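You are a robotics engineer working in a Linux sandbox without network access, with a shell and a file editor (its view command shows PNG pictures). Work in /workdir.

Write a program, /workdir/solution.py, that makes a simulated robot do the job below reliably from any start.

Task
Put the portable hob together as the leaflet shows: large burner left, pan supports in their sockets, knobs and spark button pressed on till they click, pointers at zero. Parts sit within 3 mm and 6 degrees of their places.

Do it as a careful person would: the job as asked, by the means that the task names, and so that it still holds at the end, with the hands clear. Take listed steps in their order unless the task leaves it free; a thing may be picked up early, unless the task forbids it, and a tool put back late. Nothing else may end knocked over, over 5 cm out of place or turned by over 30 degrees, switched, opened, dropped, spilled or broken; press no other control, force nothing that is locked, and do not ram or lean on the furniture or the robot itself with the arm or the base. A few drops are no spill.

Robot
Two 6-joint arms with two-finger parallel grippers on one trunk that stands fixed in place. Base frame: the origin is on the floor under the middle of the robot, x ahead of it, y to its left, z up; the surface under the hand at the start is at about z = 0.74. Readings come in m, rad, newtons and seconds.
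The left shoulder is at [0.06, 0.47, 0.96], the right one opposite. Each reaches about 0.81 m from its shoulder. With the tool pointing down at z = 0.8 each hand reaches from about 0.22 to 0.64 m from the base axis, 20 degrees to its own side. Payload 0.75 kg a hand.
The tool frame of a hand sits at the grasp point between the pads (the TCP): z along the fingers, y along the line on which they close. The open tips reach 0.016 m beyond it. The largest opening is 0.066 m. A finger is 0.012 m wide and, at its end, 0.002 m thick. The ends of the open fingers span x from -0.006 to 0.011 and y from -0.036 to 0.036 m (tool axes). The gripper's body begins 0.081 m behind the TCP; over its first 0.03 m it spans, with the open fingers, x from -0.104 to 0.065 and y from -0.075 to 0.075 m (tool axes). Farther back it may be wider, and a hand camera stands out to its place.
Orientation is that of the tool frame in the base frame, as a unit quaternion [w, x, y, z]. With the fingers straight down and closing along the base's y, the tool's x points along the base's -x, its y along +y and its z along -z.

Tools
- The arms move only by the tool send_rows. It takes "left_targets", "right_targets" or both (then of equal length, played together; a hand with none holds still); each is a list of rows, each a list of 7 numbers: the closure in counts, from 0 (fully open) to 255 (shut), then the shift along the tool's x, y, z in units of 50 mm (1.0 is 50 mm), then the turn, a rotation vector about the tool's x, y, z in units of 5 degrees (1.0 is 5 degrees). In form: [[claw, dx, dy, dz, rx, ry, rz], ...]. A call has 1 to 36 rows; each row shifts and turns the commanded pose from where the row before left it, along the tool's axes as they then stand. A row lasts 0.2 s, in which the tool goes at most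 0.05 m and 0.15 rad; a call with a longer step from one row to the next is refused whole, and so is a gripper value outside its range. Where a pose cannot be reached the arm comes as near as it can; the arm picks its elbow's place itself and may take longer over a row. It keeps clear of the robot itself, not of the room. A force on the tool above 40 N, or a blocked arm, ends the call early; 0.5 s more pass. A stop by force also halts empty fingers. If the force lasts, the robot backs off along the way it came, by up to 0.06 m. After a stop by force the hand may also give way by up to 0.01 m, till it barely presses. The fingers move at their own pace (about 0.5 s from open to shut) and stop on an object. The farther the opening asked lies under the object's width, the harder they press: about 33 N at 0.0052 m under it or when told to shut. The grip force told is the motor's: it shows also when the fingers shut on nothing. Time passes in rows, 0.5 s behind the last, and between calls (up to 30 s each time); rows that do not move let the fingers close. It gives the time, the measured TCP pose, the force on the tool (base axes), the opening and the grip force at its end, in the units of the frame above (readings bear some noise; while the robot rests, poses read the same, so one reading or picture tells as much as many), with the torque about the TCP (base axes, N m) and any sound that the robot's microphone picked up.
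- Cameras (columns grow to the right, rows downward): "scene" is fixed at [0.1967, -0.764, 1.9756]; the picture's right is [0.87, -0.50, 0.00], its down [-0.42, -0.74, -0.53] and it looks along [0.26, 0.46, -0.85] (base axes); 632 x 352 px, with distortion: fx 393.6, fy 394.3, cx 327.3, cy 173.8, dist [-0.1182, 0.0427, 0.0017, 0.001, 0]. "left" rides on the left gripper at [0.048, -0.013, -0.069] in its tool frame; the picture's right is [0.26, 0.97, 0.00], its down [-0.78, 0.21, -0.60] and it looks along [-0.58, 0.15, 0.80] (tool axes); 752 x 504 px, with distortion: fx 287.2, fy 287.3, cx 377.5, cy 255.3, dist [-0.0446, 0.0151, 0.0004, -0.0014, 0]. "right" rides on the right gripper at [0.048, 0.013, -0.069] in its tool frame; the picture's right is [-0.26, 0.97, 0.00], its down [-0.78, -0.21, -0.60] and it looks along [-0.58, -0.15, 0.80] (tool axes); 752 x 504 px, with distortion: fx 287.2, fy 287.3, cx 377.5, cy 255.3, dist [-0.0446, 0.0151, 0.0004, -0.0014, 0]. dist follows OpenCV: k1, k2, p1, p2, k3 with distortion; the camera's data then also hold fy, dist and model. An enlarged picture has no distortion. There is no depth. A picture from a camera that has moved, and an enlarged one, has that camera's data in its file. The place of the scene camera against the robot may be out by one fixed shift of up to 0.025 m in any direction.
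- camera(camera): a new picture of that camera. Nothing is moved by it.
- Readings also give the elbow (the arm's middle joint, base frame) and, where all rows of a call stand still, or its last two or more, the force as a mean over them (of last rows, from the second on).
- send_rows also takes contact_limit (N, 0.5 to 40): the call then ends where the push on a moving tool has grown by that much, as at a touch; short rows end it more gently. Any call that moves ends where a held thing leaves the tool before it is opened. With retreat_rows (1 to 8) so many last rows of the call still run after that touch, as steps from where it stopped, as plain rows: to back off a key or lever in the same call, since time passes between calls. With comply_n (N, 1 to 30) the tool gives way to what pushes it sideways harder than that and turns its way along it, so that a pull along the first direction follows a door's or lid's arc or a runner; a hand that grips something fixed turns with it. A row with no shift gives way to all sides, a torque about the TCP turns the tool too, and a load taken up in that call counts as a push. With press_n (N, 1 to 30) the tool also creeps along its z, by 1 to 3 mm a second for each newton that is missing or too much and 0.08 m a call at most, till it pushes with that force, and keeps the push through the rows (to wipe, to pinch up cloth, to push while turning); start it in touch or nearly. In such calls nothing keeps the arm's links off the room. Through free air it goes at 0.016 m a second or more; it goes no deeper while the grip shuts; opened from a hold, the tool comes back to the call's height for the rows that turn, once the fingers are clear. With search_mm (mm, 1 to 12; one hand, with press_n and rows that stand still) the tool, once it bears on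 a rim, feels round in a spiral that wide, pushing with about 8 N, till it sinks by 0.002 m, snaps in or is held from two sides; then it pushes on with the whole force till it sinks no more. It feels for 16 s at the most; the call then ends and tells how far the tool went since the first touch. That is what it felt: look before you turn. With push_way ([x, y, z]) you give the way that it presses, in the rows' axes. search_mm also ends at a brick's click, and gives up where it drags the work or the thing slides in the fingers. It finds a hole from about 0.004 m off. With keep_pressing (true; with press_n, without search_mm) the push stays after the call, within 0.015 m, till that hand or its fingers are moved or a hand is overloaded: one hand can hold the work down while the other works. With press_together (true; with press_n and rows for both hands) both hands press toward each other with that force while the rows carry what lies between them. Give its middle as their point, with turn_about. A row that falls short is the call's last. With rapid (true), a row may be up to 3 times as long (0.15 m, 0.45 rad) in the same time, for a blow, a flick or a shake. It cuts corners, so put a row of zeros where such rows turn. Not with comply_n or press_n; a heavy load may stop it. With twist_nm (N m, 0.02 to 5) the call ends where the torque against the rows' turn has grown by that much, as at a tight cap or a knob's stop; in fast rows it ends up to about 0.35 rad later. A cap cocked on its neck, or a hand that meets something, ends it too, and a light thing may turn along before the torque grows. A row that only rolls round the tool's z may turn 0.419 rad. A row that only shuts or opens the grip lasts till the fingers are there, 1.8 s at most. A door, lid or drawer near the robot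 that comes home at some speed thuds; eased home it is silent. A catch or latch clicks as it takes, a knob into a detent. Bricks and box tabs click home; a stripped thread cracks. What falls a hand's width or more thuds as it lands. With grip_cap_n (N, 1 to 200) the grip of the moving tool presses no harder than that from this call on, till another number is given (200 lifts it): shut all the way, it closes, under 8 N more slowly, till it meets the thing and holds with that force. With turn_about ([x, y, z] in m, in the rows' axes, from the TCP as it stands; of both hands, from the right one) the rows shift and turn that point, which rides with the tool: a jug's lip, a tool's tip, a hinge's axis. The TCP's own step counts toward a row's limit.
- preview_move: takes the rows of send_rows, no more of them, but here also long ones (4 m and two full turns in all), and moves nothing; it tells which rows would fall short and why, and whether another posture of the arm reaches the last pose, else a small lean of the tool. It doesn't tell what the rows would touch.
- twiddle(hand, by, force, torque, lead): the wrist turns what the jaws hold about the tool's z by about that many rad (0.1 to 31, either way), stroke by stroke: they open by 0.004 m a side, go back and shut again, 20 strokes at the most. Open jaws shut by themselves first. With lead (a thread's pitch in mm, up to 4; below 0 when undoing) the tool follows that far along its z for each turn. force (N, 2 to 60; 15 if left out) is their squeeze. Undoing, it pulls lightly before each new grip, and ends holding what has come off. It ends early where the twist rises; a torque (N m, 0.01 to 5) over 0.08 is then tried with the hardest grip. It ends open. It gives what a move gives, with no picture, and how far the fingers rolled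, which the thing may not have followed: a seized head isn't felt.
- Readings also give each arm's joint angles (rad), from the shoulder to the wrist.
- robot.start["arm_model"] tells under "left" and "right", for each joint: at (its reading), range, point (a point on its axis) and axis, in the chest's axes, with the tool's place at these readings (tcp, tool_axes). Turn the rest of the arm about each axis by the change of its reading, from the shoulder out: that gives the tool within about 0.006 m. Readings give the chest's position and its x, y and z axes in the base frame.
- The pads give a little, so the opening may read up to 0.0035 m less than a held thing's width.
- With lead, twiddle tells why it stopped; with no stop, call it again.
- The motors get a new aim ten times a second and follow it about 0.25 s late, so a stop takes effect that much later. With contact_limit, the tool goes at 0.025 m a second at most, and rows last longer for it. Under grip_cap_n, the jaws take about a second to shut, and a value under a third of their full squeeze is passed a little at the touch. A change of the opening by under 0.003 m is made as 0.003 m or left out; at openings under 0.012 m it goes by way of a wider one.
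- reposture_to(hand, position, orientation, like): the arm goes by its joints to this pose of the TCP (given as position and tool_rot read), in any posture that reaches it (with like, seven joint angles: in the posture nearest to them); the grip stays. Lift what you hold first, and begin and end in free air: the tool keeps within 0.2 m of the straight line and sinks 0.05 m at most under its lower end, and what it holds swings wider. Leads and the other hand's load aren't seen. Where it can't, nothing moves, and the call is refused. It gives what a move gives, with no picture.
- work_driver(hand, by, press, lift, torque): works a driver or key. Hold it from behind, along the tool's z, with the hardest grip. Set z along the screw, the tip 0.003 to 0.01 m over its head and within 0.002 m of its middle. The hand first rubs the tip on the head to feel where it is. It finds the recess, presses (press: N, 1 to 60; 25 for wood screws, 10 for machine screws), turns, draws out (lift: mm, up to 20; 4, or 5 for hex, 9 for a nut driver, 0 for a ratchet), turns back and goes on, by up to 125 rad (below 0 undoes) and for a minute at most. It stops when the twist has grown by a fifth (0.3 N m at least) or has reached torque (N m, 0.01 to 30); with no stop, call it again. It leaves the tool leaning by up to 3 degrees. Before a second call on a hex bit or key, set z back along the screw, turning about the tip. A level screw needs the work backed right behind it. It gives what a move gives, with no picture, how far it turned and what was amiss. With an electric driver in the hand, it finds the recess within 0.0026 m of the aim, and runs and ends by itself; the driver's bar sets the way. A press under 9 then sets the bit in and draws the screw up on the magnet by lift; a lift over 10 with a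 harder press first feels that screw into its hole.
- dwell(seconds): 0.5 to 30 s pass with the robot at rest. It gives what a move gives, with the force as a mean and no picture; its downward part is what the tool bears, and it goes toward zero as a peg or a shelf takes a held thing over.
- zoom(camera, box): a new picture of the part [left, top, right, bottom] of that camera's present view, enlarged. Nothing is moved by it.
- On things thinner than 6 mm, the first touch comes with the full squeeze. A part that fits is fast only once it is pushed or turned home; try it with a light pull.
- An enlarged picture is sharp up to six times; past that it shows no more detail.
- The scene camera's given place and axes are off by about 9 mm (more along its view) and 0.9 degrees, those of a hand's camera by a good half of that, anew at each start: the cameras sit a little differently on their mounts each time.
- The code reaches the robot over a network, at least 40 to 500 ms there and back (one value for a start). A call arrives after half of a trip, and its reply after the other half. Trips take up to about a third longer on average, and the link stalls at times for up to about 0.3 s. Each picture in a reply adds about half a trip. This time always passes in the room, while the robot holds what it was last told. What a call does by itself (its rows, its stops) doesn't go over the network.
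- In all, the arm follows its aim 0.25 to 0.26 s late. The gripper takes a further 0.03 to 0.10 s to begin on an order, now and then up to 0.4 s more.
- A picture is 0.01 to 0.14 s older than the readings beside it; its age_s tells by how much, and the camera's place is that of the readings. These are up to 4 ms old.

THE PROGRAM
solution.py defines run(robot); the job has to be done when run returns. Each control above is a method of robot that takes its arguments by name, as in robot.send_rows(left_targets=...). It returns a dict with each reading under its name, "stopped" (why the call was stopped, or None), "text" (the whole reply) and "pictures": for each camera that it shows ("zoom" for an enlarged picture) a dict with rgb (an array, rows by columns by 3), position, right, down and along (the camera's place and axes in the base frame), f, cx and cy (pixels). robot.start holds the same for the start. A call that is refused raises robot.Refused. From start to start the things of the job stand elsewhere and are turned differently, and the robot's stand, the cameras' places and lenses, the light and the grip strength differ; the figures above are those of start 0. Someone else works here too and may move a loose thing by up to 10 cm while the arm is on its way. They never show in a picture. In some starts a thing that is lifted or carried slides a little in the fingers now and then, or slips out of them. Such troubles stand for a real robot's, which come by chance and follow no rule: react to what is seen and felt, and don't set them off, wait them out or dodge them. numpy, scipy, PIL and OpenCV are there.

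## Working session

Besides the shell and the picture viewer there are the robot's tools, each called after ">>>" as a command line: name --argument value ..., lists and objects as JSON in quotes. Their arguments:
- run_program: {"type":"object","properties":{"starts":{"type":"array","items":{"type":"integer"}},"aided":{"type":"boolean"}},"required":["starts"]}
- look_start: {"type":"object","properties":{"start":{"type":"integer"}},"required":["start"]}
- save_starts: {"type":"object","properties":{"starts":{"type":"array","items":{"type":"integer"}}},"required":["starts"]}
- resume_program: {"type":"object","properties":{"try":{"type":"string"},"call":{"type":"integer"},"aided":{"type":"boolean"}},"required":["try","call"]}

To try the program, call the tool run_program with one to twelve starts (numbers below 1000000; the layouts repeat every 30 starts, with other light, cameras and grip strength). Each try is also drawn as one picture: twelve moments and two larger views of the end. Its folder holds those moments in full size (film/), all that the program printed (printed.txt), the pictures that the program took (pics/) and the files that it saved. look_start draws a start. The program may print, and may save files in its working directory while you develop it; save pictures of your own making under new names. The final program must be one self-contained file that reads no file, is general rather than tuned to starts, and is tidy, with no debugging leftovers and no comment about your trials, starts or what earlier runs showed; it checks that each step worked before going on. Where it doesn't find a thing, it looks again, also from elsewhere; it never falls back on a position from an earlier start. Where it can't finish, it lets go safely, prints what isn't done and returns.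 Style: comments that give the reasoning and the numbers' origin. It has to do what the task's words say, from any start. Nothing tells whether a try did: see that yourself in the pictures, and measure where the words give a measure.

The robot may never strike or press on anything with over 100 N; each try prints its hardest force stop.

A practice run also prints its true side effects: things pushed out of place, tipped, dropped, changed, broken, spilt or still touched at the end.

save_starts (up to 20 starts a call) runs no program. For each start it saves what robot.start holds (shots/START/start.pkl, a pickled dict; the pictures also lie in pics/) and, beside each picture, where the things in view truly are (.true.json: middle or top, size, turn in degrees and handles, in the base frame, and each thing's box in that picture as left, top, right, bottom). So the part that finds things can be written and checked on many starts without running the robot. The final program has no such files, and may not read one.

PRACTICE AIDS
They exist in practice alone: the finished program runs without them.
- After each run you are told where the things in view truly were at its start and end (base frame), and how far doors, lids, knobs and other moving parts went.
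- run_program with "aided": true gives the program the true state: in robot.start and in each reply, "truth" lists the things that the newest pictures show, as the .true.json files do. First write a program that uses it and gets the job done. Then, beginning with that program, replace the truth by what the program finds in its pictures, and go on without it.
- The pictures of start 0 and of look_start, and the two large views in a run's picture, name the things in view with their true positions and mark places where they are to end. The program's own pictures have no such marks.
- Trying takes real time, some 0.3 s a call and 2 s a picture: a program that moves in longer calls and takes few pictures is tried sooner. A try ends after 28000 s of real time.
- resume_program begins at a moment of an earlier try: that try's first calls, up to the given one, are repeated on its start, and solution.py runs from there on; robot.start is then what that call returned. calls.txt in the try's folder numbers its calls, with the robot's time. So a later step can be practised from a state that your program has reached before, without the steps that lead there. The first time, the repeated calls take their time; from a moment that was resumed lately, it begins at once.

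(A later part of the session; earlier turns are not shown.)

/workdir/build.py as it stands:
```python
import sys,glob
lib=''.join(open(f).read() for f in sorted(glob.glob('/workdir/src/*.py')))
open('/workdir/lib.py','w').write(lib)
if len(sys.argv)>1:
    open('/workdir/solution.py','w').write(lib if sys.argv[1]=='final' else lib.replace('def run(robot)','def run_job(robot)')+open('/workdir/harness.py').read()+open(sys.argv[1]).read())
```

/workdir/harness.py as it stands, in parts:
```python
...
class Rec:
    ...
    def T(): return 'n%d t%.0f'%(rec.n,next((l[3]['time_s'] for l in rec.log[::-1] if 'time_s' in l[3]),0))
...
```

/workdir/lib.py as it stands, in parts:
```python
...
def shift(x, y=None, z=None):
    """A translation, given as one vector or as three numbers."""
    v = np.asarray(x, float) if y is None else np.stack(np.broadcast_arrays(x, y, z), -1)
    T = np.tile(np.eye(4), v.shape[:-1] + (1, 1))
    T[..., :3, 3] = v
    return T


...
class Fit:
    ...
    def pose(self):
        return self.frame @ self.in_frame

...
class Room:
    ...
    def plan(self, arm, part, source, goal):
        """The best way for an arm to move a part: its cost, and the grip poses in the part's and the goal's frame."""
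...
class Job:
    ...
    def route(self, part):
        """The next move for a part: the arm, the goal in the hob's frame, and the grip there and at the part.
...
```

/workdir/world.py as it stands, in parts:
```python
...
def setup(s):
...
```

```bash
cd /workdir && cat world.py && cat mc.py | head -60 && cat harness.py && cat xall.py xdrop.py
```

```text
"""setup(start) -> (true arms, room with true poses) from the saved starts"""
from lib import *
import pickle,json,glob,types
np.set_printoptions(precision=2,suppress=True,linewidth=220)
def truth(s):
    things=[]
    for f in sorted(glob.glob(f'/workdir/shots/{s}/pics/*.true.json')):
        for t in json.load(open(f))['things']:
            if not any(u['name']==t['name'] and u['centre']==t['centre'] for u in things): things.append(t)
    return things
def setup(s):
    robot=types.SimpleNamespace(start=pickle.load(open(f'/workdir/shots/{s}/start.pkl','rb')))
    arms=[Arm(robot,'right'),Arm(robot,'left')]; room=Room(); T=truth(s)
    h=[t for t in T if t['name']=='portable hob'][0]
    room.hob=shift(h['centre'][0]*1e3,h['centre'][1]*1e3,HOB_TOP)@turn(2,(h['yaw']+90)*DEG)@shift(26,0,0)
    for p in room.parts:
        name=p.name.replace('left ','').replace('right ','').replace('knob','hob knob')
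        t=[t for t in T if t['name']==name][0]; T.remove(t)
        p.pose=shift(t['centre'][0]*1e3,t['centre'][1]*1e3,t['foot_top_z'][0]*1e3)@turn(2,(t['yaw']+90+45*('support' in name))*DEG)
    return arms,room
"""planner Monte Carlo: parts moved by up to 100 mm"""
from world import *
import sys
from multiprocessing import Pool
cv2.setNumThreads(1)
def boards(s):
    return [(t['name'],np.array(t['centre'][:2])*1e3,t['yaw'],t.get('size')) for t in truth(s) if 'board' in t['name']]
def run(s):
    rng=np.random.default_rng(s); out=[]
    try: arms,room=setup(s)
    except IndexError: return out
    job=Job.__new__(Job); job.arms=arms; job.room=room; B=boards(s)
    for p in room.parts:
        home=p.pose.copy()
        for k in range(int(sys.argv[1])):
            for _ in range(200):
                d=rng.uniform(20,100)*np.exp(2j*np.pi*rng.random()); T=shift(d.real,d.imag,0)@home@turn(2,rng.uniform(-.5,.5)*bool(p.kind.symmetry)); r=p.kind.radius
                ok=all(norm((T-o.pose)[:2,3])>r+o.kind.radius+GAP for o in room.others(p)) and np.max(np.abs(apply(inv(room.hob),T[:3,3])-HOB_MIDDLE)[:2]-HOB_HALF[:2])>r+GAP
                if ok: break
            else: continue
            p.pose=T
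            try:
                a,b,arm,goal=job.route(p); c=room.plan(arm,p,p.pose,room.hob@goal)[0]
            except Setback: c=np.inf
            out.append((s,p.name,c,T[:3,3].round(),min(norm((T-o.pose)[:2,3])-r-o.kind.radius for o in room.others(p)),np.max(np.abs(apply(inv(room.hob),T[:3,3])-HOB_MIDDLE)[:2]-HOB_HALF[:2])-r))
        p.pose=room.hob@p.seat
    return out
GAP=3
if __name__=='__main__':
    print(boards(0))
    R=[r for q in Pool(2).map(run,range(*map(int,sys.argv[2:5]))) for r in q]
    for name in dict.fromkeys(r[1] for r in R):
        rs=[r for r in R if r[1]==name]; print(name,len(rs),'inf',sum(np.isinf(r[2]) for r in rs),'>12',sum(12<r[2]<np.inf for r in rs))
        for r in rs:
            if np.isinf(r[2]): print('      ',r[0],r[3],'gap %.0f hob %.0f'%r[4:])


# ======== development harness (not part of the final program)
import pickle, sys, time, traceback, os
np.set_printoptions(precision=2, suppress=True, linewidth=220)
class Rec:
    def __init__(s, robot, n0=0):
        s.r=robot; s.start=robot.start; s.Refused=robot.Refused; s.log=[]; s.n=n0; s.notes=[]
    def __getattr__(s, name):
        f=getattr(s.r,name)
        def call(**kw):
            s.n+=1
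            rep=f(**kw)
            slim=dict(rep); slim['pictures']={k:{a:b for a,b in p.items() if a!='rgb'} for k,p in (rep.get('pictures') or {}).items()}
            s.log.append((s.n,name,kw,slim))
            if name not in('zoom','camera'):
                extra=[l for l in rep['text'].split('\n') if l and not l.startswith(('left_','right_','chest','time')) and 'joints allow' not in l and 'stops so far' not in l and l!=rep['stopped']]
                if extra or rep['stopped']: print('  call',s.n,name,rep['stopped'],extra)
            return rep
        return call
def note(robot,**kw): robot.notes.append(dict(n=robot.n,**kw))
def dev(main,robot,n0=0):
    out=sys.stdout; sys.stdout=open('log.txt','w',buffering=1); rec=Rec(robot,n0); t=time.process_time()
    try: main(rec)
    except BaseException as e: traceback.print_exc(file=sys.stdout); print(repr(e),file=out)
    finally:
        st={k:v for k,v in rec.start.items() if k!='pictures'}; st['pictures']={k:{a:(b if a!='rgb' else np.zeros(b.shape[:2]+(0,))) for a,b in p.items()} for k,p in (rec.start.get('pictures') or {}).items()}
        pickle.dump(dict(start=st,log=rec.log,notes=rec.notes),open('log.pkl','wb'))
        print('calls',rec.n,'cpu',round(time.process_time()-t),file=out); sys.stdout.close(); sys.stdout=out

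def instrument(rec):
    """log fits and moves"""
    G=globals(); st={}
    def wrapm(cls,name,after):
        f=getattr(cls,name)
        def g(self,*a,**k):
            r=f(self,*a,**k); after(self,r,*a,**k); return r
        setattr(cls,name,g)
    def T(): return 'n%d t%.0f'%(rec.n,next((l[3]['time_s'] for l in rec.log[::-1] if 'time_s' in l[3]),0))
    def looked(arm,v,*a,**k):
        st['v']=v; st['n']=rec.n; note(rec,kind='look',side=arm.side,camera=v.camera,grip=arm.grip,opening=arm.opening,q=arm.q,hob=st['job'].room.hob if 'job' in st else None,held=arm.held)
    wrapm(Arm,'look',looked)
    def fitted(fit,r,view,model,start,*a,**k):
        name=type(model.__self__).__name__+str(int(model.__self__.radius)) if hasattr(model,'__self__') else model.__name__
        caller=[f.name for f in traceback.extract_stack()]
        if 'spot_aslant' in caller or 'agreed' in caller: return
        o=fit.outline(); quiet='spot' in caller
        note(rec,kind='fit',name=name,pose=fit.pose,start=start,support=fit.support,count=fit.count,pix=st['v'].project(o[:,:3]),spot=quiet)
        if 'locate_held' in caller: rec.notes.pop()
        elif 'spot' not in caller:
            d=vector_of(inv(start)@fit.pose); print(T(),'  fit',name,'sup %.2f n %d'%(fit.support,fit.count),'d',np.round(d[:3]/DEG,1),np.round(d[3:],1))
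    wrapm(Fit,'__init__',fitted)
    lh=G['locate_held']
    def locate_held(view,kind,start,grip,carried):
        fit=lh(view,kind,start,grip,carried)
        name=type(kind).__name__+str(int(kind.radius)); o=fit.outline(); d=vector_of(inv(grip)@fit.pose@inv(start)@grip)
        note(rec,kind='fit',name=name,pose=fit.pose,start=start,support=fit.support,count=fit.count,pix=st['v'].project(o[:,:3]),spot=False,held=True)
        print(T(),'  held',name,'sup %.2f n %d'%(fit.support,fit.count),'d',np.round(d[:3]/DEG,1),np.round(d[3:],1)); return fit
    G['locate_held']=locate_held
    ff=Arm.follow
    def follow(arm,path,*a,**k):
        q0=arm.q; r=ff(arm,path,*a,**k); e=arm.grip[:3,3]-arm.grip_at(path[-1])[:3,3]
        print(T(),'  mv',arm.side[0],len(path),'by',np.round(arm.grip_at(path[-1])[:3,3]-arm.grip_at(q0)[:3,3],1),'err',np.round(e,1),'dq',np.round(1e3*(arm.q-path[-1])).astype(int),'F',np.round(arm.force).astype(int),'w %.1f'%arm.opening); return r
    Arm.follow=follow
    wrapm(Arm,'push',lambda arm,r,q,f:print(T(),' push',f,arm.grip[:3,3],arm.force))
    wrapm(Arm,'set_opening',lambda arm,r,*a,**k:print(T(),' opening',a,'%.1f'%arm.opening,arm.reply[arm.side+'_grasp_force']))
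    wrapm(Job,'calibrate',lambda j,r,arm:print(T(),'CAL',arm.side,arm.errors[:10]/DEG,arm.errors[10:13],arm.errors[13:16]/DEG,arm.errors[16:],vector_of(j.room.hob)))
    wrapm(Job,'take_stock',lambda j,r,v:print(T(),'stock',[(p.name,np.round(p.pose[:3,3]).tolist(),round(yaw_of(p.pose)/DEG)) for p in j.room.parts if p.pose is not None and not p.fitted and st.get(p.name) is not p.pose and not st.update({p.name:p.pose})]))
    def routed(j,r,p):
        f=lambda G:'az%4.0f lean%3.0f %s'%(np.arctan2(G[1,2],G[0,2])/DEG,np.arccos(-G[2,2])/DEG,'top' if G[2,0]>0 else 'bot')
        print(T(),'ROUTE',p.name,r[2].side,f(p.pose@r[0]),'->',f(j.room.hob@r[3]@r[1]),r[3][:3,3])
    wrapm(Job,'route',routed)
    wrapm(Job,'see_held',lambda j,seat,g:print(T(),' held vs seat',np.round(vector_of(inv(seat[0])@j.load.pose)*([1/DEG]*3+[1]*3),1)))
    wrapm(Job,'is_seated',lambda j,r,p:print(T(),'SEATED?',p.name,r,None if p.pose is None else np.round(np.array(offset(j.room.hob@p.seat,p.pose,p.kind))*[1,1,1/DEG],1)))
    wrapm(Job,'go_over',lambda j,r,arm,p,*a:print(T(),'GO_OVER',arm.side,p.round(),r))
    sv=Job.survey
    def survey(j,part,guess):
        n0=rec.n; others=[(p.name,p.pose) for p in j.room.others(part)]; r=sv(j,part,guess); ns=[x['n'] for x in rec.notes if x['kind']=='look' and x['n']>n0]
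        name={'Liner':'drip liner','Support':'pan support','Knob':'hob knob'}.get(type(part.kind).__name__,part.name); mid=lambda P:apply(P,part.kind.height/2*UP)
        tr=[t for l in rec.log if l[0] in ns for t in l[3].get('truth') or [] if t['name']==name]
        t=min(tr,key=lambda t:norm(np.array(t['centre'])*1e3-mid(guess))) if tr else None
        d=lambda P:'%s tilt %.0f az %.0f'%(mid(P).round(),tilt_of(P)/DEG,np.arctan2(P[1,2],P[0,2])/DEG)
        print(T(),'SURVEY',part.name,ns,'guess',d(guess),'->',r and d(part.pose),'| true',t and ((np.array(t['centre'])*1e3).round(),t['tilt']))
        note(rec,kind='survey',name=part.name,views=ns,guess=guess,pose=part.pose,truth=t,hob=j.room.hob,others=others); return r
    Job.survey=survey
    wrapm(Room,'move_hob',lambda room,r,h:print(T(),'HOB MOVED',vector_of(h)))
    wrapm(Job,'prepare',lambda j,r:checkpoint(j,rec))
    wrapm(Job,'install',lambda j,r,p:checkpoint(j,rec))
    ji=Job.__init__
    def init(j,*a): ji(j,*a); st['job']=j
    Job.__init__=init
    return st
def checkpoint(job,rec):
    for a in job.arms: a.robot=None
    open('ck%d.pkl'%rec.n,'wb').write(pickle.dumps(freeze(job)))
    for a in job.arms: a.robot=rec
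    print('CHECKPOINT',rec.n)
def freeze(job):
    arms=[{k:v for k,v in a.__dict__.items() if k not in('robot','reply')} for a in job.arms]
    parts=[{k:v for k,v in p.__dict__.items() if k not in('kind','seat')} for p in job.room.parts]
    return dict(arms=arms,parts=parts,hob=job.room.hob,out=[job.arms.index(a) for a in job.out],arm=job.arms.index(job.arm))
def thaw(rec,folder,n):
    import glob
    d=glob.glob('/workdir/runs/'+folder+'*')[0]; x=pickle.load(open(d+'/ck%d.pkl'%n,'rb'))
    real=rec.start; rec.start=pickle.load(open(d+'/log.pkl','rb'))['start']; job=Job(rec); rec.n=n
    for a,v in zip(job.arms,x['arms']): a.__dict__.update(v); a.reply=real
    for p,v in zip(job.room.parts,x['parts']): p.__dict__.update(v)
    job.room.hob=x['hob']; job.out=[job.arms[i] for i in x['out']]; job.arm=job.arms[x['arm']]
    return job
START=int(os.getcwd().rsplit('start',1)[1].split('_')[0]) if 'start' in os.getcwd() else -1
def main(robot):
    instrument(robot); run_job(robot)
def run(robot): dev(main,robot)

class Skip(Exception): pass
TRUE={'right drip liner':'drip liner','left drip liner':'drip liner','left pan support':'pan support','right pan support':'pan support','left knob':'hob knob','right knob':'hob knob'}
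def inject(robot,st,rng):
    """development only: opens the fingers at a chosen moment of a carry"""
    send=robot.send_rows; st['fuse']=None
    def send_rows(**kw):
        job=st.get('job'); (key,rows),=kw.items()
        if job and job.load is not None and st['fuse'] is not None and job.arm.opening<job.load.kind.width+2 and st.get('carry'):
            if st['fuse']<len(rows):
                k=st['fuse']; st['fuse']=None; c=claw_for(min(job.load.kind.width+6,66))
                send(**{key:rows[:k]+[[c]+r[1:] for r in rows[k:k+2]]+[[c,0,0,0,0,0,0]]*2})
                rep=send(**{key:[[255,0,0,0,0,0,0]]*3}); rep['stopped']='INJECTED drop'; st['dropped']=job.load; return rep
            st['fuse']-=len(rows)
        return send(**kw)
    robot.send_rows=send_rows
    lift,held,rel=Job.lift,Job.see_held,Job.release
    def lift2(j,h): st['carry']=True; lift(j,h)
    def held2(j,g):
        st['carry']=False
        return held(j,g)
    def rel2(j): st['carry']=False; rel(j)
    Job.lift,Job.see_held,Job.release=lift2,held2,rel2
def truth_near(robot,part,place):
    tr=[l for l in robot.log if l[1]=='zoom'][-1][3].get('truth') or []
    c=[t for t in tr if t['name']==TRUE.get(part.name,part.name)]
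    done=[p.pose[:3,3] for p in part.room.others(part) if p.kind is part.kind]
    c=[t for t in c if all(norm(np.array(t['centre'][:2])*1e3-d[:2])>12 for d in done)]
    return min(c,key=lambda t:norm(np.array(t['centre'])*1e3-place)) if c else None
def main(robot):
    rng=np.random.default_rng(START+SEED); st=instrument(robot)
    if START>=30: return run_job(robot)
    inject(robot,st,rng)
    job=Job(robot); job.prepare(); skipped=set(); scan,find=Job.scan,Job.find
    def arm_fuse(part):
        st['fuse']=int(rng.integers(3,22))+(22 if part.name=='small burner head' and rng.random()<.5 else 0)
    def scan2(j,near=None):
        for k,(view,place) in enumerate(scan(j,near)):
            part=st.get('dropped')
            if part is not None:
                part.room=j.room; t=truth_near(robot,part,near); del part.room
                if t:
                    del st['dropped']; c=np.array(t['centre'])*1e3; st['drops']+=1
                    print('DROPPED',part.name,'at',near.round(),'->',c.round(),'tilt',t['tilt'],'hob',apply(inv(j.room.hob),c).round(),'n',robot.n)
                    note(robot,kind='drop',name=part.name,at=near,truth=t,views=[robot.n],hob=j.room.hob,others=[(p.name,p.pose) for p in j.room.others(part)])
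                    if t['tilt']>MAXTILT: raise Skip()
                    if t['tilt']<5 and st['drops']<2: arm_fuse(part)
            if k>9: raise Skip()
            yield view,place
    def find2(j,part):
        st['left']-=1
        if st['left']<0: raise Skip()
        find(j,part)
    Job.scan,Job.find=scan2,find2
    for part in job.room.parts[:LAST]:
        st['left']=5; st['drops']=0; st.pop('dropped',None)
        if part.name.split()[0] in skipped and isinstance(part.kind,(Ring,Cap)): print('LEFT OUT',part.name); continue
        if not(isinstance(part.kind,Liner) and (START+job.room.parts.index(part))%2): arm_fuse(part)
        try: job.install(part); print('INSTALLED',part.name)
        except (Skip,Setback) as e:
            print('SKIPPED',part.name,repr(e)); part.pose=None
            if isinstance(part.kind,(Head,Ring)): skipped.add(part.name.split()[0])
        st['fuse']=None
    job.finish()
SEED,MAXTILT,LAST=0,60,10
def run(robot): dev(main,robot)
```

```bash
cd /workdir && python build.py xall.py && (time python mock.py 3 2>&1 | tail -15 | cut -c1-200)
```

```text
calls 390 cpu 84
start 3 time 728 calls 243 pics 145 not seated: []
real	1m20.380s
user	1m24.107s
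sys	0m1.070s
```

```bash
cd /workdir && cat > mc2.py <<'EOF'
"""planner Monte Carlo: parts as laid out, with pose noise"""
from world import *
import sys
from multiprocessing import Pool
cv2.setNumThreads(1)
def run(s):
    rng=np.random.default_rng(s); out=[]
    try: arms,room=setup(s)
    except IndexError: return out
    job=Job.__new__(Job); job.arms=arms; job.room=room
    for p in room.parts:
        home=p.pose.copy()
        for k in range(int(sys.argv[1])):
            p.pose=shift(*rng.normal(0,3,2),rng.normal(0,1.5))@home; T=p.pose
            for a in arms: a.errors=rng.normal(size=len(a.SPREAD))*a.SPREAD*0.6*np.r_[np.ones(13),np.zeros(6)]
            try:
                a,b,arm,goal=job.route(p); c=room.plan(arm,p,p.pose,room.hob@goal)[0]
            except Setback: c=np.inf; goal=p.seat
            out.append((s,p.name,c,T[:3,3].round(),goal is not p.seat))
        p.pose=room.hob@p.seat
    return out
if __name__=='__main__':
    R=[r for q in Pool(2).map(run,range(*map(int,sys.argv[2:5]))) for r in q]
    for name in dict.fromkeys(r[1] for r in R):
        rs=[r for r in R if r[1]==name]; print(name,len(rs),'inf',sum(np.isinf(r[2]) for r in rs),'>12',sum(12<r[2]<np.inf for r in rs),'stop',sum(r[4] for r in rs))
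        for r in rs:
            if r[2]>12: print('      ',r[0],r[3],round(r[2],1))
EOF
time OMP_NUM_THREADS=1 python mc2.py 2 0 30 1 2>&1 | head -60 | cut -c1-200
```

```text
right drip liner 60 inf 0 >12 0 stop 60
left drip liner 60 inf 0 >12 0 stop 0
small burner head 60 inf 0 >12 0 stop 60
large burner head 60 inf 0 >12 0 stop 0
large flame ring 60 inf 0 >12 0 stop 0
small flame ring 60 inf 0 >12 0 stop 0
large burner cap 60 inf 0 >12 0 stop 0
small burner cap 60 inf 0 >12 0 stop 0
left pan support 60 inf 0 >12 0 stop 0
right pan support 60 inf 0 >12 0 stop 0
right knob 60 inf 0 >12 0 stop 60
spark button 60 inf 0 >12 0 stop 0
left knob 60 inf 0 >12 0 stop 1
real	6m9.392s
user	10m55.034s
sys	0m24.596s
```

```bash
cd /workdir && time OMP_NUM_THREADS=1 timeout 570 python mc.py 3 0 30 2 2>&1 | head -70 | cut -c1-400
```

```text
[('drip liner board', array([538., 247.]), -89.0, [0.25, 0.335, 0.024]), ('pan support board', array([ 527., -440.]), -90.0, [0.25, 0.335, 0.008])]
right drip liner 45 inf 0 >12 0
left drip liner 45 inf 0 >12 0
small burner head 45 inf 5 >12 2
       12 [764. 125. 749.] gap 126 hob 63
       14 [748. 135. 749.] gap 108 hob 47
       16 [732. 117. 749.] gap 116 hob 34
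       22 [710.  99. 749.] gap 94 hob 8
       28 [763. 129. 749.] gap 125 hob 72
large burner head 45 inf 0 >12 0
large flame ring 45 inf 0 >12 0
small flame ring 45 inf 0 >12 0
large burner cap 45 inf 0 >12 0
small burner cap 45 inf 0 >12 2
left pan support 45 inf 0 >12 0
right pan support 45 inf 0 >12 0
right knob 45 inf 2 >12 2
       4 [572. 100. 748.] gap 29 hob 5
       4 [596. 142. 748.] gap 74 hob 45
spark button 45 inf 0 >12 0
left knob 45 inf 0 >12 0
real	4m39.169s
user	8m15.382s
sys	0m20.354s
```

>>> run_program --starts '[44,45,46,47,48,49,50,51,52,53,54,55]'

```text
start 44: the program ran to its end; ended at 827 s after 408 calls; force stops 0; side effects: none; picture: runs/024_start44/film.png
truly, at the start (base frame, m): portable hob middle [0.547, -0.105, 0.776], turned -90.0 degrees; drip liner middle [0.465, 0.276, 0.755], turned -84.0 degrees; large burner head middle [0.592, 0.164, 0.765], turned -84.0 degrees; large flame ring middle [0.577, -0.358, 0.756], turned -88.0 degrees; large burner cap middle [0.489, -0.361, 0.754], turned -88.0 degrees; pan support middle [0.456, -0.486, 0.779], turned -88.0 degrees; drip liner middle [0.624, 0.293, 0.755], turned -84.0 degrees; small burner head middle [0.677, 0.172, 0.765], turned -84.0 degrees; small flame ring middle [0.412, -0.363, 0.756], turned -88.0 degrees; small burner cap middle [0.659, -0.355, 0.754], turned -88.0 degrees; pan support middle [0.626, -0.48, 0.779], turned -88.0 degrees; hob knob middle [0.518, 0.151, 0.761], turned -59.0 degrees; hob knob middle [0.424, 0.141, 0.761], turned -124.0 degrees; spark button middle [0.467, 0.186, 0.757], turned -174.0 degrees; drip liner board middle [0.549, 0.24, 0.752], turned -84.0 degrees
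truly, at the end (base frame, m): portable hob middle [0.547, -0.105, 0.776], turned -90.0 degrees; drip liner middle [0.573, -0.195, 0.804], turned -129.0 degrees; large burner head middle [0.574, -0.015, 0.814], turned -53.0 degrees; large flame ring middle [0.574, -0.015, 0.833], turned -112.0 degrees; large burner cap middle [0.573, -0.016, 0.842], turned -143.0 degrees; pan support middle [0.572, -0.196, 0.828], turned 0.0 degrees; drip liner middle [0.574, -0.015, 0.804], turned -130.0 degrees; small burner head middle [0.573, -0.195, 0.814], turned -93.0 degrees; small flame ring middle [0.573, -0.195, 0.833], turned -164.0 degrees; small burner cap middle [0.573, -0.195, 0.842], turned -63.0 degrees; pan support middle [0.573, -0.016, 0.828], turned -90.0 degrees; hob knob middle [0.453, -0.015, 0.812], turned -90.0 degrees; hob knob middle [0.453, -0.195, 0.812], turned -90.0 degrees; spark button middle [0.453, -0.105, 0.808], turned -129.0 degrees; pan support board middle [0.54, -0.441, 0.744], turned -88.0 degrees; drip liner board middle [0.549, 0.239, 0.752], turned -84.0 degrees
calls 408 cpu 169

start 45: the program ran to its end; ended at 981 s after 397 calls; force stops 0; side effects: none; picture: runs/024_start45/film.png
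truly, at the start (base frame, m): portable hob middle [0.53, -0.099, 0.776], turned -91.0 degrees; drip liner middle [0.493, 0.323, 0.755], turned -96.0 degrees; large burner head middle [0.594, 0.186, 0.765], turned -96.0 degrees; large flame ring middle [0.564, -0.359, 0.756], turned -91.0 degrees; large burner cap middle [0.476, -0.357, 0.754], turned -91.0 degrees; pan support middle [0.437, -0.48, 0.779], turned -91.0 degrees; drip liner middle [0.652, 0.305, 0.755], turned -96.0 degrees; small burner head middle [0.678, 0.177, 0.765], turned -96.0 degrees; small flame ring middle [0.399, -0.355, 0.756], turned -91.0 degrees; small burner cap middle [0.646, -0.36, 0.754], turned -91.0 degrees; pan support middle [0.607, -0.483, 0.779], turned -91.0 degrees; hob knob middle [0.518, 0.189, 0.761], turned -71.0 degrees; hob knob middle [0.424, 0.2, 0.761], turned -136.0 degrees; spark button middle [0.476, 0.234, 0.757], turned 174.0 degrees; drip liner board middle [0.568, 0.27, 0.752], turned -96.0 degrees
truly, at the end (base frame, m): portable hob middle [0.53, -0.099, 0.776], turned -91.0 degrees; drip liner middle [0.559, -0.011, 0.804], turned -79.0 degrees; large burner head middle [0.558, -0.01, 0.814], turned -133.0 degrees; large flame ring middle [0.558, -0.009, 0.833], turned -118.0 degrees; large burner cap middle [0.559, -0.009, 0.842], turned -141.0 degrees; pan support middle [0.558, -0.01, 0.828], turned 179.0 degrees; drip liner middle [0.555, -0.189, 0.804], turned -87.0 degrees; small burner head middle [0.554, -0.19, 0.814], turned -108.0 degrees; small flame ring middle [0.554, -0.19, 0.833], turned 178.0 degrees; small burner cap middle [0.554, -0.19, 0.842], turned -57.0 degrees; pan support middle [0.554, -0.189, 0.828], turned -91.0 degrees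; hob knob middle [0.438, -0.007, 0.812], turned -91.0 degrees; hob knob middle [0.434, -0.187, 0.812], turned -90.0 degrees; spark button middle [0.436, -0.097, 0.808], turned -141.0 degrees; pan support board middle [0.523, -0.44, 0.744], turned -91.0 degrees; drip liner board middle [0.568, 0.27, 0.752], turned -96.0 degrees
calls 397 cpu 147

start 46: the program ran to its end; ended at 836 s after 391 calls; force stops 0; side effects: none; picture: runs/024_start46/film.png
truly, at the start (base frame, m): portable hob middle [0.544, -0.103, 0.776], turned -90.0 degrees; drip liner middle [0.464, 0.3, 0.755], turned -92.0 degrees; large burner head middle [0.574, 0.171, 0.765], turned -92.0 degrees; large flame ring middle [0.567, -0.358, 0.756], turned -90.0 degrees; large burner cap middle [0.479, -0.358, 0.754], turned -90.0 degrees; pan support middle [0.442, -0.482, 0.779], turned -90.0 degrees; drip liner middle [0.624, 0.294, 0.755], turned -92.0 degrees; small burner head middle [0.659, 0.168, 0.765], turned -92.0 degrees; small flame ring middle [0.402, -0.358, 0.756], turned -90.0 degrees; small burner cap middle [0.649, -0.358, 0.754], turned -90.0 degrees; pan support middle [0.612, -0.482, 0.779], turned -90.0 degrees; hob knob middle [0.499, 0.168, 0.761], turned -67.0 degrees; hob knob middle [0.404, 0.171, 0.761], turned -132.0 degrees; spark button middle [0.453, 0.21, 0.757], turned 178.0 degrees; drip liner board middle [0.542, 0.252, 0.752], turned -92.0 degrees
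truly, at the end (base frame, m): portable hob middle [0.544, -0.103, 0.776], turned -90.0 degrees; drip liner middle [0.57, -0.193, 0.804], turned -48.0 degrees; large burner head middle [0.57, -0.013, 0.814], turned -58.0 degrees; large flame ring middle [0.571, -0.013, 0.833], turned -116.0 degrees; large burner cap middle [0.571, -0.013, 0.842], turned -133.0 degrees; pan support middle [0.57, -0.193, 0.828], turned 0.0 degrees; drip liner middle [0.571, -0.014, 0.804], turned -96.0 degrees; small burner head middle [0.568, -0.193, 0.814], turned -97.0 degrees; small flame ring middle [0.568, -0.193, 0.833], turned 5.0 degrees; small burner cap middle [0.568, -0.193, 0.842], turned -60.0 degrees; pan support middle [0.571, -0.013, 0.828], turned -90.0 degrees; hob knob middle [0.45, -0.013, 0.812], turned -90.0 degrees; hob knob middle [0.449, -0.193, 0.812], turned -89.0 degrees; spark button middle [0.45, -0.103, 0.808], turned -133.0 degrees; pan support board middle [0.527, -0.44, 0.744], turned -90.0 degrees; drip liner board middle [0.542, 0.252, 0.752], turned -92.0 degrees
calls 391 cpu 142

start 47: the program ran to its end; ended at 976 s after 434 calls; force stops 0; side effects: none; picture: runs/024_start47/film.png
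truly, at the start (base frame, m): portable hob middle [0.54, -0.106, 0.776], turned -91.0 degrees; drip liner middle [0.467, 0.316, 0.755], turned -94.0 degrees; large burner head middle [0.573, 0.183, 0.765], turned -94.0 degrees; large flame ring middle [0.581, -0.361, 0.756], turned -90.0 degrees; large burner cap middle [0.493, -0.361, 0.754], turned -90.0 degrees; pan support middle [0.456, -0.485, 0.779], turned -90.0 degrees; drip liner middle [0.627, 0.304, 0.755], turned -94.0 degrees; small burner head middle [0.657, 0.177, 0.765], turned -94.0 degrees; small flame ring middle [0.416, -0.361, 0.756], turned -90.0 degrees; small burner cap middle [0.663, -0.361, 0.754], turned -90.0 degrees; pan support middle [0.626, -0.485, 0.779], turned -90.0 degrees; hob knob middle [0.497, 0.184, 0.761], turned -69.0 degrees; hob knob middle [0.403, 0.191, 0.761], turned -134.0 degrees; spark button middle [0.453, 0.227, 0.757], turned 176.0 degrees; pan support board middle [0.541, -0.443, 0.744], turned -90.0 degrees
truly, at the end (base frame, m): portable hob middle [0.54, -0.106, 0.776], turned -91.0 degrees; drip liner middle [0.566, -0.196, 0.804], turned -99.0 degrees; large burner head middle [0.568, -0.016, 0.814], turned -60.0 degrees; large flame ring middle [0.568, -0.017, 0.833], turned -116.0 degrees; large burner cap middle [0.568, -0.017, 0.842], turned -150.0 degrees; pan support middle [0.565, -0.196, 0.828], turned -1.0 degrees; drip liner middle [0.568, -0.017, 0.804], turned -94.0 degrees; small burner head middle [0.565, -0.196, 0.814], turned -103.0 degrees; small flame ring middle [0.565, -0.197, 0.833], turned -11.0 degrees; small burner cap middle [0.565, -0.197, 0.842], turned -61.0 degrees; pan support middle [0.568, -0.017, 0.828], turned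 -91.0 degrees; hob knob middle [0.445, -0.195, 0.812], turned -90.0 degrees; hob knob middle [0.447, -0.015, 0.812], turned -91.0 degrees; spark button middle [0.446, -0.105, 0.808], turned -136.0 degrees; pan support board middle [0.541, -0.443, 0.744], turned -90.0 degrees; drip liner board middle [0.544, 0.265, 0.752], turned -94.0 degrees
calls 434 cpu 211

start 48: the program ran to its end; ended at 815 s after 408 calls; force stops 0; side effects: none; picture: runs/024_start48/film.png
truly, at the start (base frame, m): portable hob middle [0.567, -0.108, 0.776], turned -89.0 degrees; drip liner middle [0.476, 0.326, 0.755], turned -96.0 degrees; large burner head middle [0.577, 0.189, 0.765], turned -96.0 degrees; large flame ring middle [0.567, -0.358, 0.756], turned -90.0 degrees; large burner cap middle [0.479, -0.358, 0.754], turned -90.0 degrees; pan support middle [0.442, -0.482, 0.779], turned -90.0 degrees; drip liner middle [0.635, 0.308, 0.755], turned -96.0 degrees; small burner head middle [0.661, 0.179, 0.765], turned -96.0 degrees; small flame ring middle [0.402, -0.358, 0.756], turned -90.0 degrees; small burner cap middle [0.649, -0.358, 0.754], turned -90.0 degrees; pan support middle [0.612, -0.482, 0.779], turned -90.0 degrees; hob knob middle [0.502, 0.192, 0.761], turned -71.0 degrees; hob knob middle [0.407, 0.203, 0.761], turned -136.0 degrees; spark button middle [0.459, 0.237, 0.757], turned 174.0 degrees; drip liner board middle [0.551, 0.272, 0.752], turned -96.0 degrees; pan support board middle [0.527, -0.44, 0.744], turned -90.0 degrees
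truly, at the end (base frame, m): portable hob middle [0.567, -0.108, 0.776], turned -89.0 degrees; drip liner middle [0.595, -0.197, 0.804], turned -44.0 degrees; large burner head middle [0.592, -0.017, 0.814], turned -59.0 degrees; large flame ring middle [0.592, -0.017, 0.833], turned -110.0 degrees; large burner cap middle [0.591, -0.018, 0.842], turned -143.0 degrees; pan support middle [0.594, -0.196, 0.828], turned -179.0 degrees; drip liner middle [0.59, -0.018, 0.804], turned -95.0 degrees; small burner head middle [0.594, -0.197, 0.814], turned -107.0 degrees; small flame ring middle [0.594, -0.197, 0.833], turned -8.0 degrees; small burner cap middle [0.595, -0.197, 0.842], turned -63.0 degrees; pan support middle [0.592, -0.017, 0.828], turned -89.0 degrees; hob knob middle [0.475, -0.2, 0.812], turned -88.0 degrees; hob knob middle [0.471, -0.02, 0.812], turned -88.0 degrees; spark button middle [0.473, -0.11, 0.808], turned -131.0 degrees; pan support board middle [0.527, -0.44, 0.744], turned -90.0 degrees; drip liner board middle [0.551, 0.272, 0.752], turned -96.0 degrees
calls 408 cpu 148

start 49: the program ran to its end; ended at 903 s after 408 calls; force stops 0; side effects: none; picture: runs/024_start49/film.png
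truly, at the start (base frame, m): portable hob middle [0.542, -0.11, 0.776], turned -91.0 degrees; drip liner middle [0.45, 0.269, 0.755], turned -86.0 degrees; large burner head middle [0.574, 0.153, 0.765], turned -86.0 degrees; large flame ring middle [0.567, -0.358, 0.756], turned -90.0 degrees; large burner cap middle [0.479, -0.358, 0.754], turned -90.0 degrees; pan support middle [0.442, -0.482, 0.779], turned -90.0 degrees; drip liner middle [0.61, 0.281, 0.755], turned -86.0 degrees; small burner head middle [0.659, 0.16, 0.765], turned -86.0 degrees; small flame ring middle [0.402, -0.358, 0.756], turned -90.0 degrees; small burner cap middle [0.649, -0.358, 0.754], turned -90.0 degrees; pan support middle [0.612, -0.482, 0.779], turned -90.0 degrees; hob knob middle [0.5, 0.143, 0.761], turned -61.0 degrees; hob knob middle [0.405, 0.136, 0.761], turned -126.0 degrees; spark button middle [0.45, 0.179, 0.757], turned -176.0 degrees; drip liner board middle [0.533, 0.231, 0.752], turned -86.0 degrees
truly, at the end (base frame, m): portable hob middle [0.542, -0.11, 0.776], turned -91.0 degrees; drip liner middle [0.567, -0.201, 0.804], turned 174.0 degrees; large burner head middle [0.57, -0.021, 0.814], turned -51.0 degrees; large flame ring middle [0.571, -0.02, 0.833], turned -110.0 degrees; large burner cap middle [0.571, -0.021, 0.842], turned -144.0 degrees; pan support middle [0.566, -0.2, 0.828], turned -1.0 degrees; drip liner middle [0.571, -0.021, 0.804], turned -86.0 degrees; small burner head middle [0.566, -0.2, 0.814], turned -136.0 degrees; small flame ring middle [0.566, -0.201, 0.833], turned -180.0 degrees; small burner cap middle [0.566, -0.201, 0.842], turned -65.0 degrees; pan support middle [0.57, -0.021, 0.828], turned -91.0 degrees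; hob knob middle [0.446, -0.198, 0.812], turned -91.0 degrees; hob knob middle [0.451, -0.018, 0.812], turned -92.0 degrees; spark button middle [0.448, -0.108, 0.808], turned -128.0 degrees; pan support board middle [0.527, -0.44, 0.744], turned -90.0 degrees; drip liner board middle [0.534, 0.231, 0.752], turned -86.0 degrees
calls 408 cpu 152

start 50: the program ran to its end; ended at 928 s after 402 calls; force stops 0; side effects: none; picture: runs/024_start50/film.png
truly, at the start (base frame, m): portable hob middle [0.566, -0.11, 0.776], turned -90.0 degrees; drip liner middle [0.446, 0.28, 0.755], turned -95.0 degrees; large burner head middle [0.55, 0.146, 0.765], turned -95.0 degrees; large flame ring middle [0.567, -0.358, 0.756], turned -90.0 degrees; large burner cap middle [0.479, -0.358, 0.754], turned -90.0 degrees; pan support middle [0.442, -0.482, 0.779], turned -90.0 degrees; drip liner middle [0.605, 0.267, 0.755], turned -95.0 degrees; small burner head middle [0.635, 0.139, 0.765], turned -95.0 degrees; small flame ring middle [0.402, -0.358, 0.756], turned -90.0 degrees; small burner cap middle [0.649, -0.358, 0.754], turned -90.0 degrees; pan support middle [0.612, -0.482, 0.779], turned -90.0 degrees; hob knob middle [0.475, 0.147, 0.761], turned -70.0 degrees; hob knob middle [0.38, 0.155, 0.761], turned -135.0 degrees; spark button middle [0.431, 0.191, 0.757], turned 175.0 degrees; drip liner board middle [0.522, 0.228, 0.752], turned -95.0 degrees
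truly, at the end (base frame, m): portable hob middle [0.566, -0.11, 0.776], turned -90.0 degrees; drip liner middle [0.593, -0.02, 0.804], turned -50.0 degrees; large burner head middle [0.592, -0.021, 0.814], turned -60.0 degrees; large flame ring middle [0.593, -0.021, 0.833], turned -114.0 degrees; large burner cap middle [0.593, -0.02, 0.842], turned -149.0 degrees; pan support middle [0.593, -0.201, 0.828], turned -180.0 degrees; drip liner middle [0.593, -0.2, 0.804], turned -113.0 degrees; small burner head middle [0.592, -0.2, 0.814], turned -100.0 degrees; small flame ring middle [0.592, -0.201, 0.833], turned -180.0 degrees; small burner cap middle [0.593, -0.201, 0.842], turned -74.0 degrees; pan support middle [0.591, -0.021, 0.828], turned -90.0 degrees; hob knob middle [0.472, -0.2, 0.812], turned -89.0 degrees; hob knob middle [0.472, -0.02, 0.812], turned -90.0 degrees; spark button middle [0.472, -0.11, 0.808], turned -126.0 degrees; pan support board middle [0.527, -0.44, 0.744], turned -90.0 degrees; drip liner board middle [0.522, 0.228, 0.752], turned -95.0 degrees
calls 402 cpu 152

start 51: the program ran to its end; ended at 1503 s after 568 calls; force stops 0; side effects: none; picture: runs/024_start51/film.png
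truly, at the start (base frame, m): portable hob middle [0.514, -0.104, 0.776], turned -87.0 degrees; drip liner middle [0.464, 0.318, 0.755], turned -101.0 degrees; large burner head middle [0.554, 0.173, 0.765], turned -101.0 degrees; large flame ring middle [0.567, -0.358, 0.756], turned -90.0 degrees; large burner cap middle [0.479, -0.358, 0.754], turned -90.0 degrees; pan support middle [0.442, -0.482, 0.779], turned -90.0 degrees; drip liner middle [0.622, 0.287, 0.755], turned -101.0 degrees; small burner head middle [0.637, 0.157, 0.765], turned -101.0 degrees; small flame ring middle [0.402, -0.358, 0.756], turned -90.0 degrees; small burner cap middle [0.649, -0.358, 0.754], turned -90.0 degrees; pan support middle [0.612, -0.482, 0.779], turned -90.0 degrees; hob knob middle [0.479, 0.182, 0.761], turned -76.0 degrees; hob knob middle [0.386, 0.2, 0.761], turned -141.0 degrees; spark button middle [0.44, 0.231, 0.757], turned 169.0 degrees; drip liner board middle [0.534, 0.258, 0.752], turned -101.0 degrees
truly, at the end (base frame, m): portable hob middle [0.514, -0.104, 0.776], turned -87.0 degrees; drip liner middle [0.546, -0.193, 0.804], turned 171.0 degrees; large burner head middle [0.536, -0.013, 0.814], turned -139.0 degrees; large flame ring middle [0.536, -0.013, 0.833], turned -103.0 degrees; large burner cap middle [0.535, -0.013, 0.842], turned -149.0 degrees; pan support middle [0.546, -0.193, 0.828], turned 3.0 degrees; drip liner middle [0.534, -0.013, 0.804], turned -103.0 degrees; small burner head middle [0.545, -0.193, 0.814], turned -94.0 degrees; small flame ring middle [0.545, -0.193, 0.833], turned -32.0 degrees; small burner cap middle [0.545, -0.193, 0.842], turned -77.0 degrees; pan support middle [0.535, -0.012, 0.828], turned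 -87.0 degrees; hob knob middle [0.426, -0.2, 0.812], turned -86.0 degrees; hob knob middle [0.415, -0.02, 0.812], turned -87.0 degrees; spark button middle [0.42, -0.11, 0.808], turned 76.0 degrees; pan support board middle [0.527, -0.44, 0.744], turned -90.0 degrees; drip liner board middle [0.534, 0.258, 0.752], turned -101.0 degrees
calls 568 cpu 453

start 52: the program ran to its end; ended at 838 s after 406 calls; force stops 0; side effects: none; picture: runs/024_start52/film.png
truly, at the start (base frame, m): portable hob middle [0.555, -0.107, 0.776], turned -88.0 degrees; drip liner middle [0.46, 0.28, 0.755], turned -89.0 degrees; large burner head middle [0.577, 0.157, 0.765], turned -89.0 degrees; large flame ring middle [0.567, -0.358, 0.756], turned -90.0 degrees; large burner cap middle [0.479, -0.358, 0.754], turned -90.0 degrees; pan support middle [0.442, -0.482, 0.779], turned -90.0 degrees; drip liner middle [0.62, 0.283, 0.755], turned -89.0 degrees; small burner head middle [0.662, 0.159, 0.765], turned -89.0 degrees; small flame ring middle [0.402, -0.358, 0.756], turned -90.0 degrees; small burner cap middle [0.649, -0.358, 0.754], turned -90.0 degrees; pan support middle [0.612, -0.482, 0.779], turned -90.0 degrees; hob knob middle [0.502, 0.151, 0.761], turned -64.0 degrees; hob knob middle [0.407, 0.15, 0.761], turned -129.0 degrees; spark button middle [0.454, 0.19, 0.757], turned -179.0 degrees; pan support board middle [0.527, -0.44, 0.744], turned -90.0 degrees; drip liner board middle [0.541, 0.237, 0.752], turned -89.0 degrees
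truly, at the end (base frame, m): portable hob middle [0.555, -0.107, 0.776], turned -88.0 degrees; drip liner middle [0.585, -0.196, 0.804], turned -180.0 degrees; large burner head middle [0.577, -0.017, 0.814], turned -58.0 degrees; large flame ring middle [0.578, -0.016, 0.833], turned -115.0 degrees; large burner cap middle [0.579, -0.016, 0.842], turned -149.0 degrees; pan support middle [0.585, -0.196, 0.828], turned 2.0 degrees; drip liner middle [0.577, -0.016, 0.804], turned -89.0 degrees; small burner head middle [0.584, -0.196, 0.814], turned -138.0 degrees; small flame ring middle [0.583, -0.196, 0.833], turned 171.0 degrees; small burner cap middle [0.583, -0.196, 0.842], turned -74.0 degrees; pan support middle [0.577, -0.017, 0.828], turned -88.0 degrees; hob knob middle [0.464, -0.2, 0.812], turned -88.0 degrees; hob knob middle [0.458, -0.02, 0.812], turned -88.0 degrees; spark button middle [0.461, -0.11, 0.808], turned -130.0 degrees; pan support board middle [0.527, -0.44, 0.744], turned -90.0 degrees; drip liner board middle [0.541, 0.237, 0.752], turned -89.0 degrees
calls 406 cpu 159

start 53: the program ran to its end; ended at 841 s after 397 calls; force stops 0; side effects: none; picture: runs/024_start53/film.png
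truly, at the start (base frame, m): portable hob middle [0.547, -0.105, 0.776], turned -90.0 degrees; drip liner middle [0.467, 0.314, 0.755], turned -96.0 degrees; large burner head middle [0.568, 0.177, 0.765], turned -96.0 degrees; large flame ring middle [0.567, -0.358, 0.756], turned -90.0 degrees; large burner cap middle [0.479, -0.358, 0.754], turned -90.0 degrees; pan support middle [0.442, -0.482, 0.779], turned -90.0 degrees; drip liner middle [0.626, 0.296, 0.755], turned -96.0 degrees; small burner head middle [0.652, 0.167, 0.765], turned -96.0 degrees; small flame ring middle [0.402, -0.358, 0.756], turned -90.0 degrees; small burner cap middle [0.649, -0.358, 0.754], turned -90.0 degrees; pan support middle [0.612, -0.482, 0.779], turned -90.0 degrees; hob knob middle [0.492, 0.18, 0.761], turned -71.0 degrees; hob knob middle [0.398, 0.19, 0.761], turned -136.0 degrees; spark button middle [0.45, 0.225, 0.757], turned 174.0 degrees; drip liner board middle [0.542, 0.26, 0.752], turned -96.0 degrees; pan support board middle [0.527, -0.44, 0.744], turned -90.0 degrees
truly, at the end (base frame, m): portable hob middle [0.547, -0.105, 0.776], turned -90.0 degrees; drip liner middle [0.574, -0.016, 0.804], turned -66.0 degrees; large burner head middle [0.573, -0.015, 0.814], turned -57.0 degrees; large flame ring middle [0.574, -0.016, 0.833], turned -104.0 degrees; large burner cap middle [0.573, -0.016, 0.842], turned 126.0 degrees; pan support middle [0.573, -0.195, 0.828], turned 0.0 degrees; drip liner middle [0.573, -0.195, 0.804], turned -79.0 degrees; small burner head middle [0.573, -0.195, 0.814], turned -101.0 degrees; small flame ring middle [0.574, -0.195, 0.833], turned -174.0 degrees; small burner cap middle [0.574, -0.195, 0.842], turned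 -74.0 degrees; pan support middle [0.573, -0.016, 0.828], turned -90.0 degrees; hob knob middle [0.453, -0.015, 0.812], turned -90.0 degrees; hob knob middle [0.453, -0.195, 0.812], turned -90.0 degrees; spark button middle [0.453, -0.105, 0.808], turned 73.0 degrees; pan support board middle [0.527, -0.44, 0.744], turned -90.0 degrees; drip liner board middle [0.541, 0.26, 0.752], turned -97.0 degrees
calls 397 cpu 155

start 54: the program ran to its end; ended at 881 s after 392 calls; force stops 0; side effects: none; picture: runs/024_start54/film.png
truly, at the start (base frame, m): portable hob middle [0.547, -0.105, 0.776], turned -90.0 degrees; drip liner middle [0.457, 0.298, 0.755], turned -80.0 degrees; large burner head middle [0.591, 0.194, 0.765], turned -80.0 degrees; large flame ring middle [0.573, -0.356, 0.756], turned -89.0 degrees; large burner cap middle [0.485, -0.358, 0.754], turned -89.0 degrees; pan support middle [0.451, -0.483, 0.779], turned -89.0 degrees; drip liner middle [0.615, 0.325, 0.755], turned -80.0 degrees; small burner head middle [0.675, 0.208, 0.765], turned -80.0 degrees; small flame ring middle [0.408, -0.36, 0.756], turned -89.0 degrees; small burner cap middle [0.655, -0.354, 0.754], turned -89.0 degrees; pan support middle [0.621, -0.479, 0.779], turned -89.0 degrees; hob knob middle [0.518, 0.177, 0.761], turned -55.0 degrees; hob knob middle [0.424, 0.161, 0.761], turned -120.0 degrees; spark button middle [0.464, 0.208, 0.757], turned -170.0 degrees; drip liner board middle [0.543, 0.267, 0.752], turned -80.0 degrees
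truly, at the end (base frame, m): portable hob middle [0.547, -0.105, 0.776], turned -90.0 degrees; drip liner middle [0.574, -0.196, 0.804], turned -86.0 degrees; large burner head middle [0.573, -0.015, 0.814], turned -52.0 degrees; large flame ring middle [0.574, -0.014, 0.833], turned -104.0 degrees; large burner cap middle [0.574, -0.014, 0.842], turned -144.0 degrees; pan support middle [0.572, -0.196, 0.828], turned 0.0 degrees; drip liner middle [0.573, -0.016, 0.804], turned -82.0 degrees; small burner head middle [0.573, -0.195, 0.814], turned -90.0 degrees; small flame ring middle [0.572, -0.196, 0.833], turned -8.0 degrees; small burner cap middle [0.573, -0.195, 0.842], turned -69.0 degrees; pan support middle [0.573, -0.016, 0.828], turned -90.0 degrees; hob knob middle [0.453, -0.195, 0.812], turned -90.0 degrees; hob knob middle [0.453, -0.015, 0.812], turned -90.0 degrees; spark button middle [0.453, -0.105, 0.808], turned -122.0 degrees; pan support board middle [0.535, -0.439, 0.744], turned -89.0 degrees; drip liner board middle [0.543, 0.267, 0.752], turned -80.0 degrees
calls 392 cpu 142

start 55: the program ran to its end; ended at 923 s after 420 calls; force stops 0; side effects: none; picture: runs/024_start55/film.png
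truly, at the start (base frame, m): portable hob middle [0.547, -0.105, 0.776], turned -90.0 degrees; drip liner middle [0.467, 0.285, 0.755], turned -88.0 degrees; large burner head middle [0.587, 0.164, 0.765], turned -88.0 degrees; large flame ring middle [0.549, -0.358, 0.756], turned -88.0 degrees; large burner cap middle [0.461, -0.361, 0.754], turned -88.0 degrees; pan support middle [0.428, -0.486, 0.779], turned -88.0 degrees; drip liner middle [0.627, 0.291, 0.755], turned -88.0 degrees; small burner head middle [0.672, 0.167, 0.765], turned -88.0 degrees; small flame ring middle [0.384, -0.363, 0.756], turned -88.0 degrees; small burner cap middle [0.631, -0.356, 0.754], turned -88.0 degrees; pan support middle [0.598, -0.481, 0.779], turned -88.0 degrees; hob knob middle [0.512, 0.157, 0.761], turned -63.0 degrees; hob knob middle [0.417, 0.154, 0.761], turned -128.0 degrees; spark button middle [0.463, 0.195, 0.757], turned -178.0 degrees; drip liner board middle [0.549, 0.243, 0.752], turned -88.0 degrees; pan support board middle [0.512, -0.441, 0.744], turned -88.0 degrees
truly, at the end (base frame, m): portable hob middle [0.547, -0.105, 0.776], turned -90.0 degrees; drip liner middle [0.572, -0.195, 0.804], turned -33.0 degrees; large burner head middle [0.573, -0.016, 0.814], turned -53.0 degrees; large flame ring middle [0.572, -0.016, 0.833], turned -113.0 degrees; large burner cap middle [0.572, -0.016, 0.842], turned 127.0 degrees; pan support middle [0.572, -0.196, 0.828], turned 180.0 degrees; drip liner middle [0.574, -0.015, 0.804], turned -87.0 degrees; small burner head middle [0.572, -0.195, 0.814], turned -96.0 degrees; small flame ring middle [0.573, -0.195, 0.833], turned -28.0 degrees; small burner cap middle [0.573, -0.195, 0.842],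 turned -26.0 degrees; pan support middle [0.573, -0.016, 0.828], turned -90.0 degrees; hob knob middle [0.453, -0.195, 0.812], turned -90.0 degrees; hob knob middle [0.453, -0.015, 0.812], turned -90.0 degrees; spark button middle [0.453, -0.105, 0.808], turned -130.0 degrees; pan support board middle [0.512, -0.441, 0.744], turned -88.0 degrees; drip liner board middle [0.548, 0.244, 0.752], turned -88.0 degrees
calls 420 cpu 163
```

```bash
cd /workdir && ls runs/024_start51 | head -30 | tr '\n' ' '; echo; cat runs/024_start51/printed.txt | head; for s in 44 45 46 47 48 49 50 51 52 53 54 55; do echo "== $s"; grep -vE '^n[0-9]+ t|CHECKPOINT' runs/024_start$s/log.txt | grep -v "snap\|clicks" | cut -c1-220 | head -12; done
```

```text
calls.txt ck114.pkl ck292.pkl ck313.pkl ck333.pkl ck352.pkl ck371.pkl ck390.pkl ck410.pkl ck429.pkl ck505.pkl ck528.pkl ck53.pkl ck552.pkl ck555.pkl ck557.pkl ck559.pkl ck561.pkl ck563.pkl ck565.pkl ck567.pkl ck93.pkl film film.png log.pkl log.txt pics printed.txt solution.py 
calls 568 cpu 453
== 44
right drip liner: it is not where it was expected
The hob is put together.
== 45
The hob is put together.
== 46
The hob is put together.
== 47
  call 123 send_rows stopped in row 6 (left hand): the held thing left the tool; the commanded pose is now the measured one []
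small burner head: stopped in row 6 (left hand): the held thing left the tool; the commanded pose is now the measured one
left knob: it is not where it was expected
The hob is put together.
== 48
The hob is put together.
== 49
small burner head: the fingers do not get to it
The hob is put together.
== 50
The hob is put together.
== 51
  call 144 send_rows stopped in row 9 (right hand): the held thing left the tool; the commanded pose is now the measured one []
small burner head: stopped in row 9 (right hand): the held thing left the tool; the commanded pose is now the measured one
small burner head: it is not to be found
The hob is put together.
== 52
The hob is put together.
== 53
The hob is put together.
== 54
The hob is put together.
== 55
small burner cap: it is not where it was expected
The hob is put together.
```

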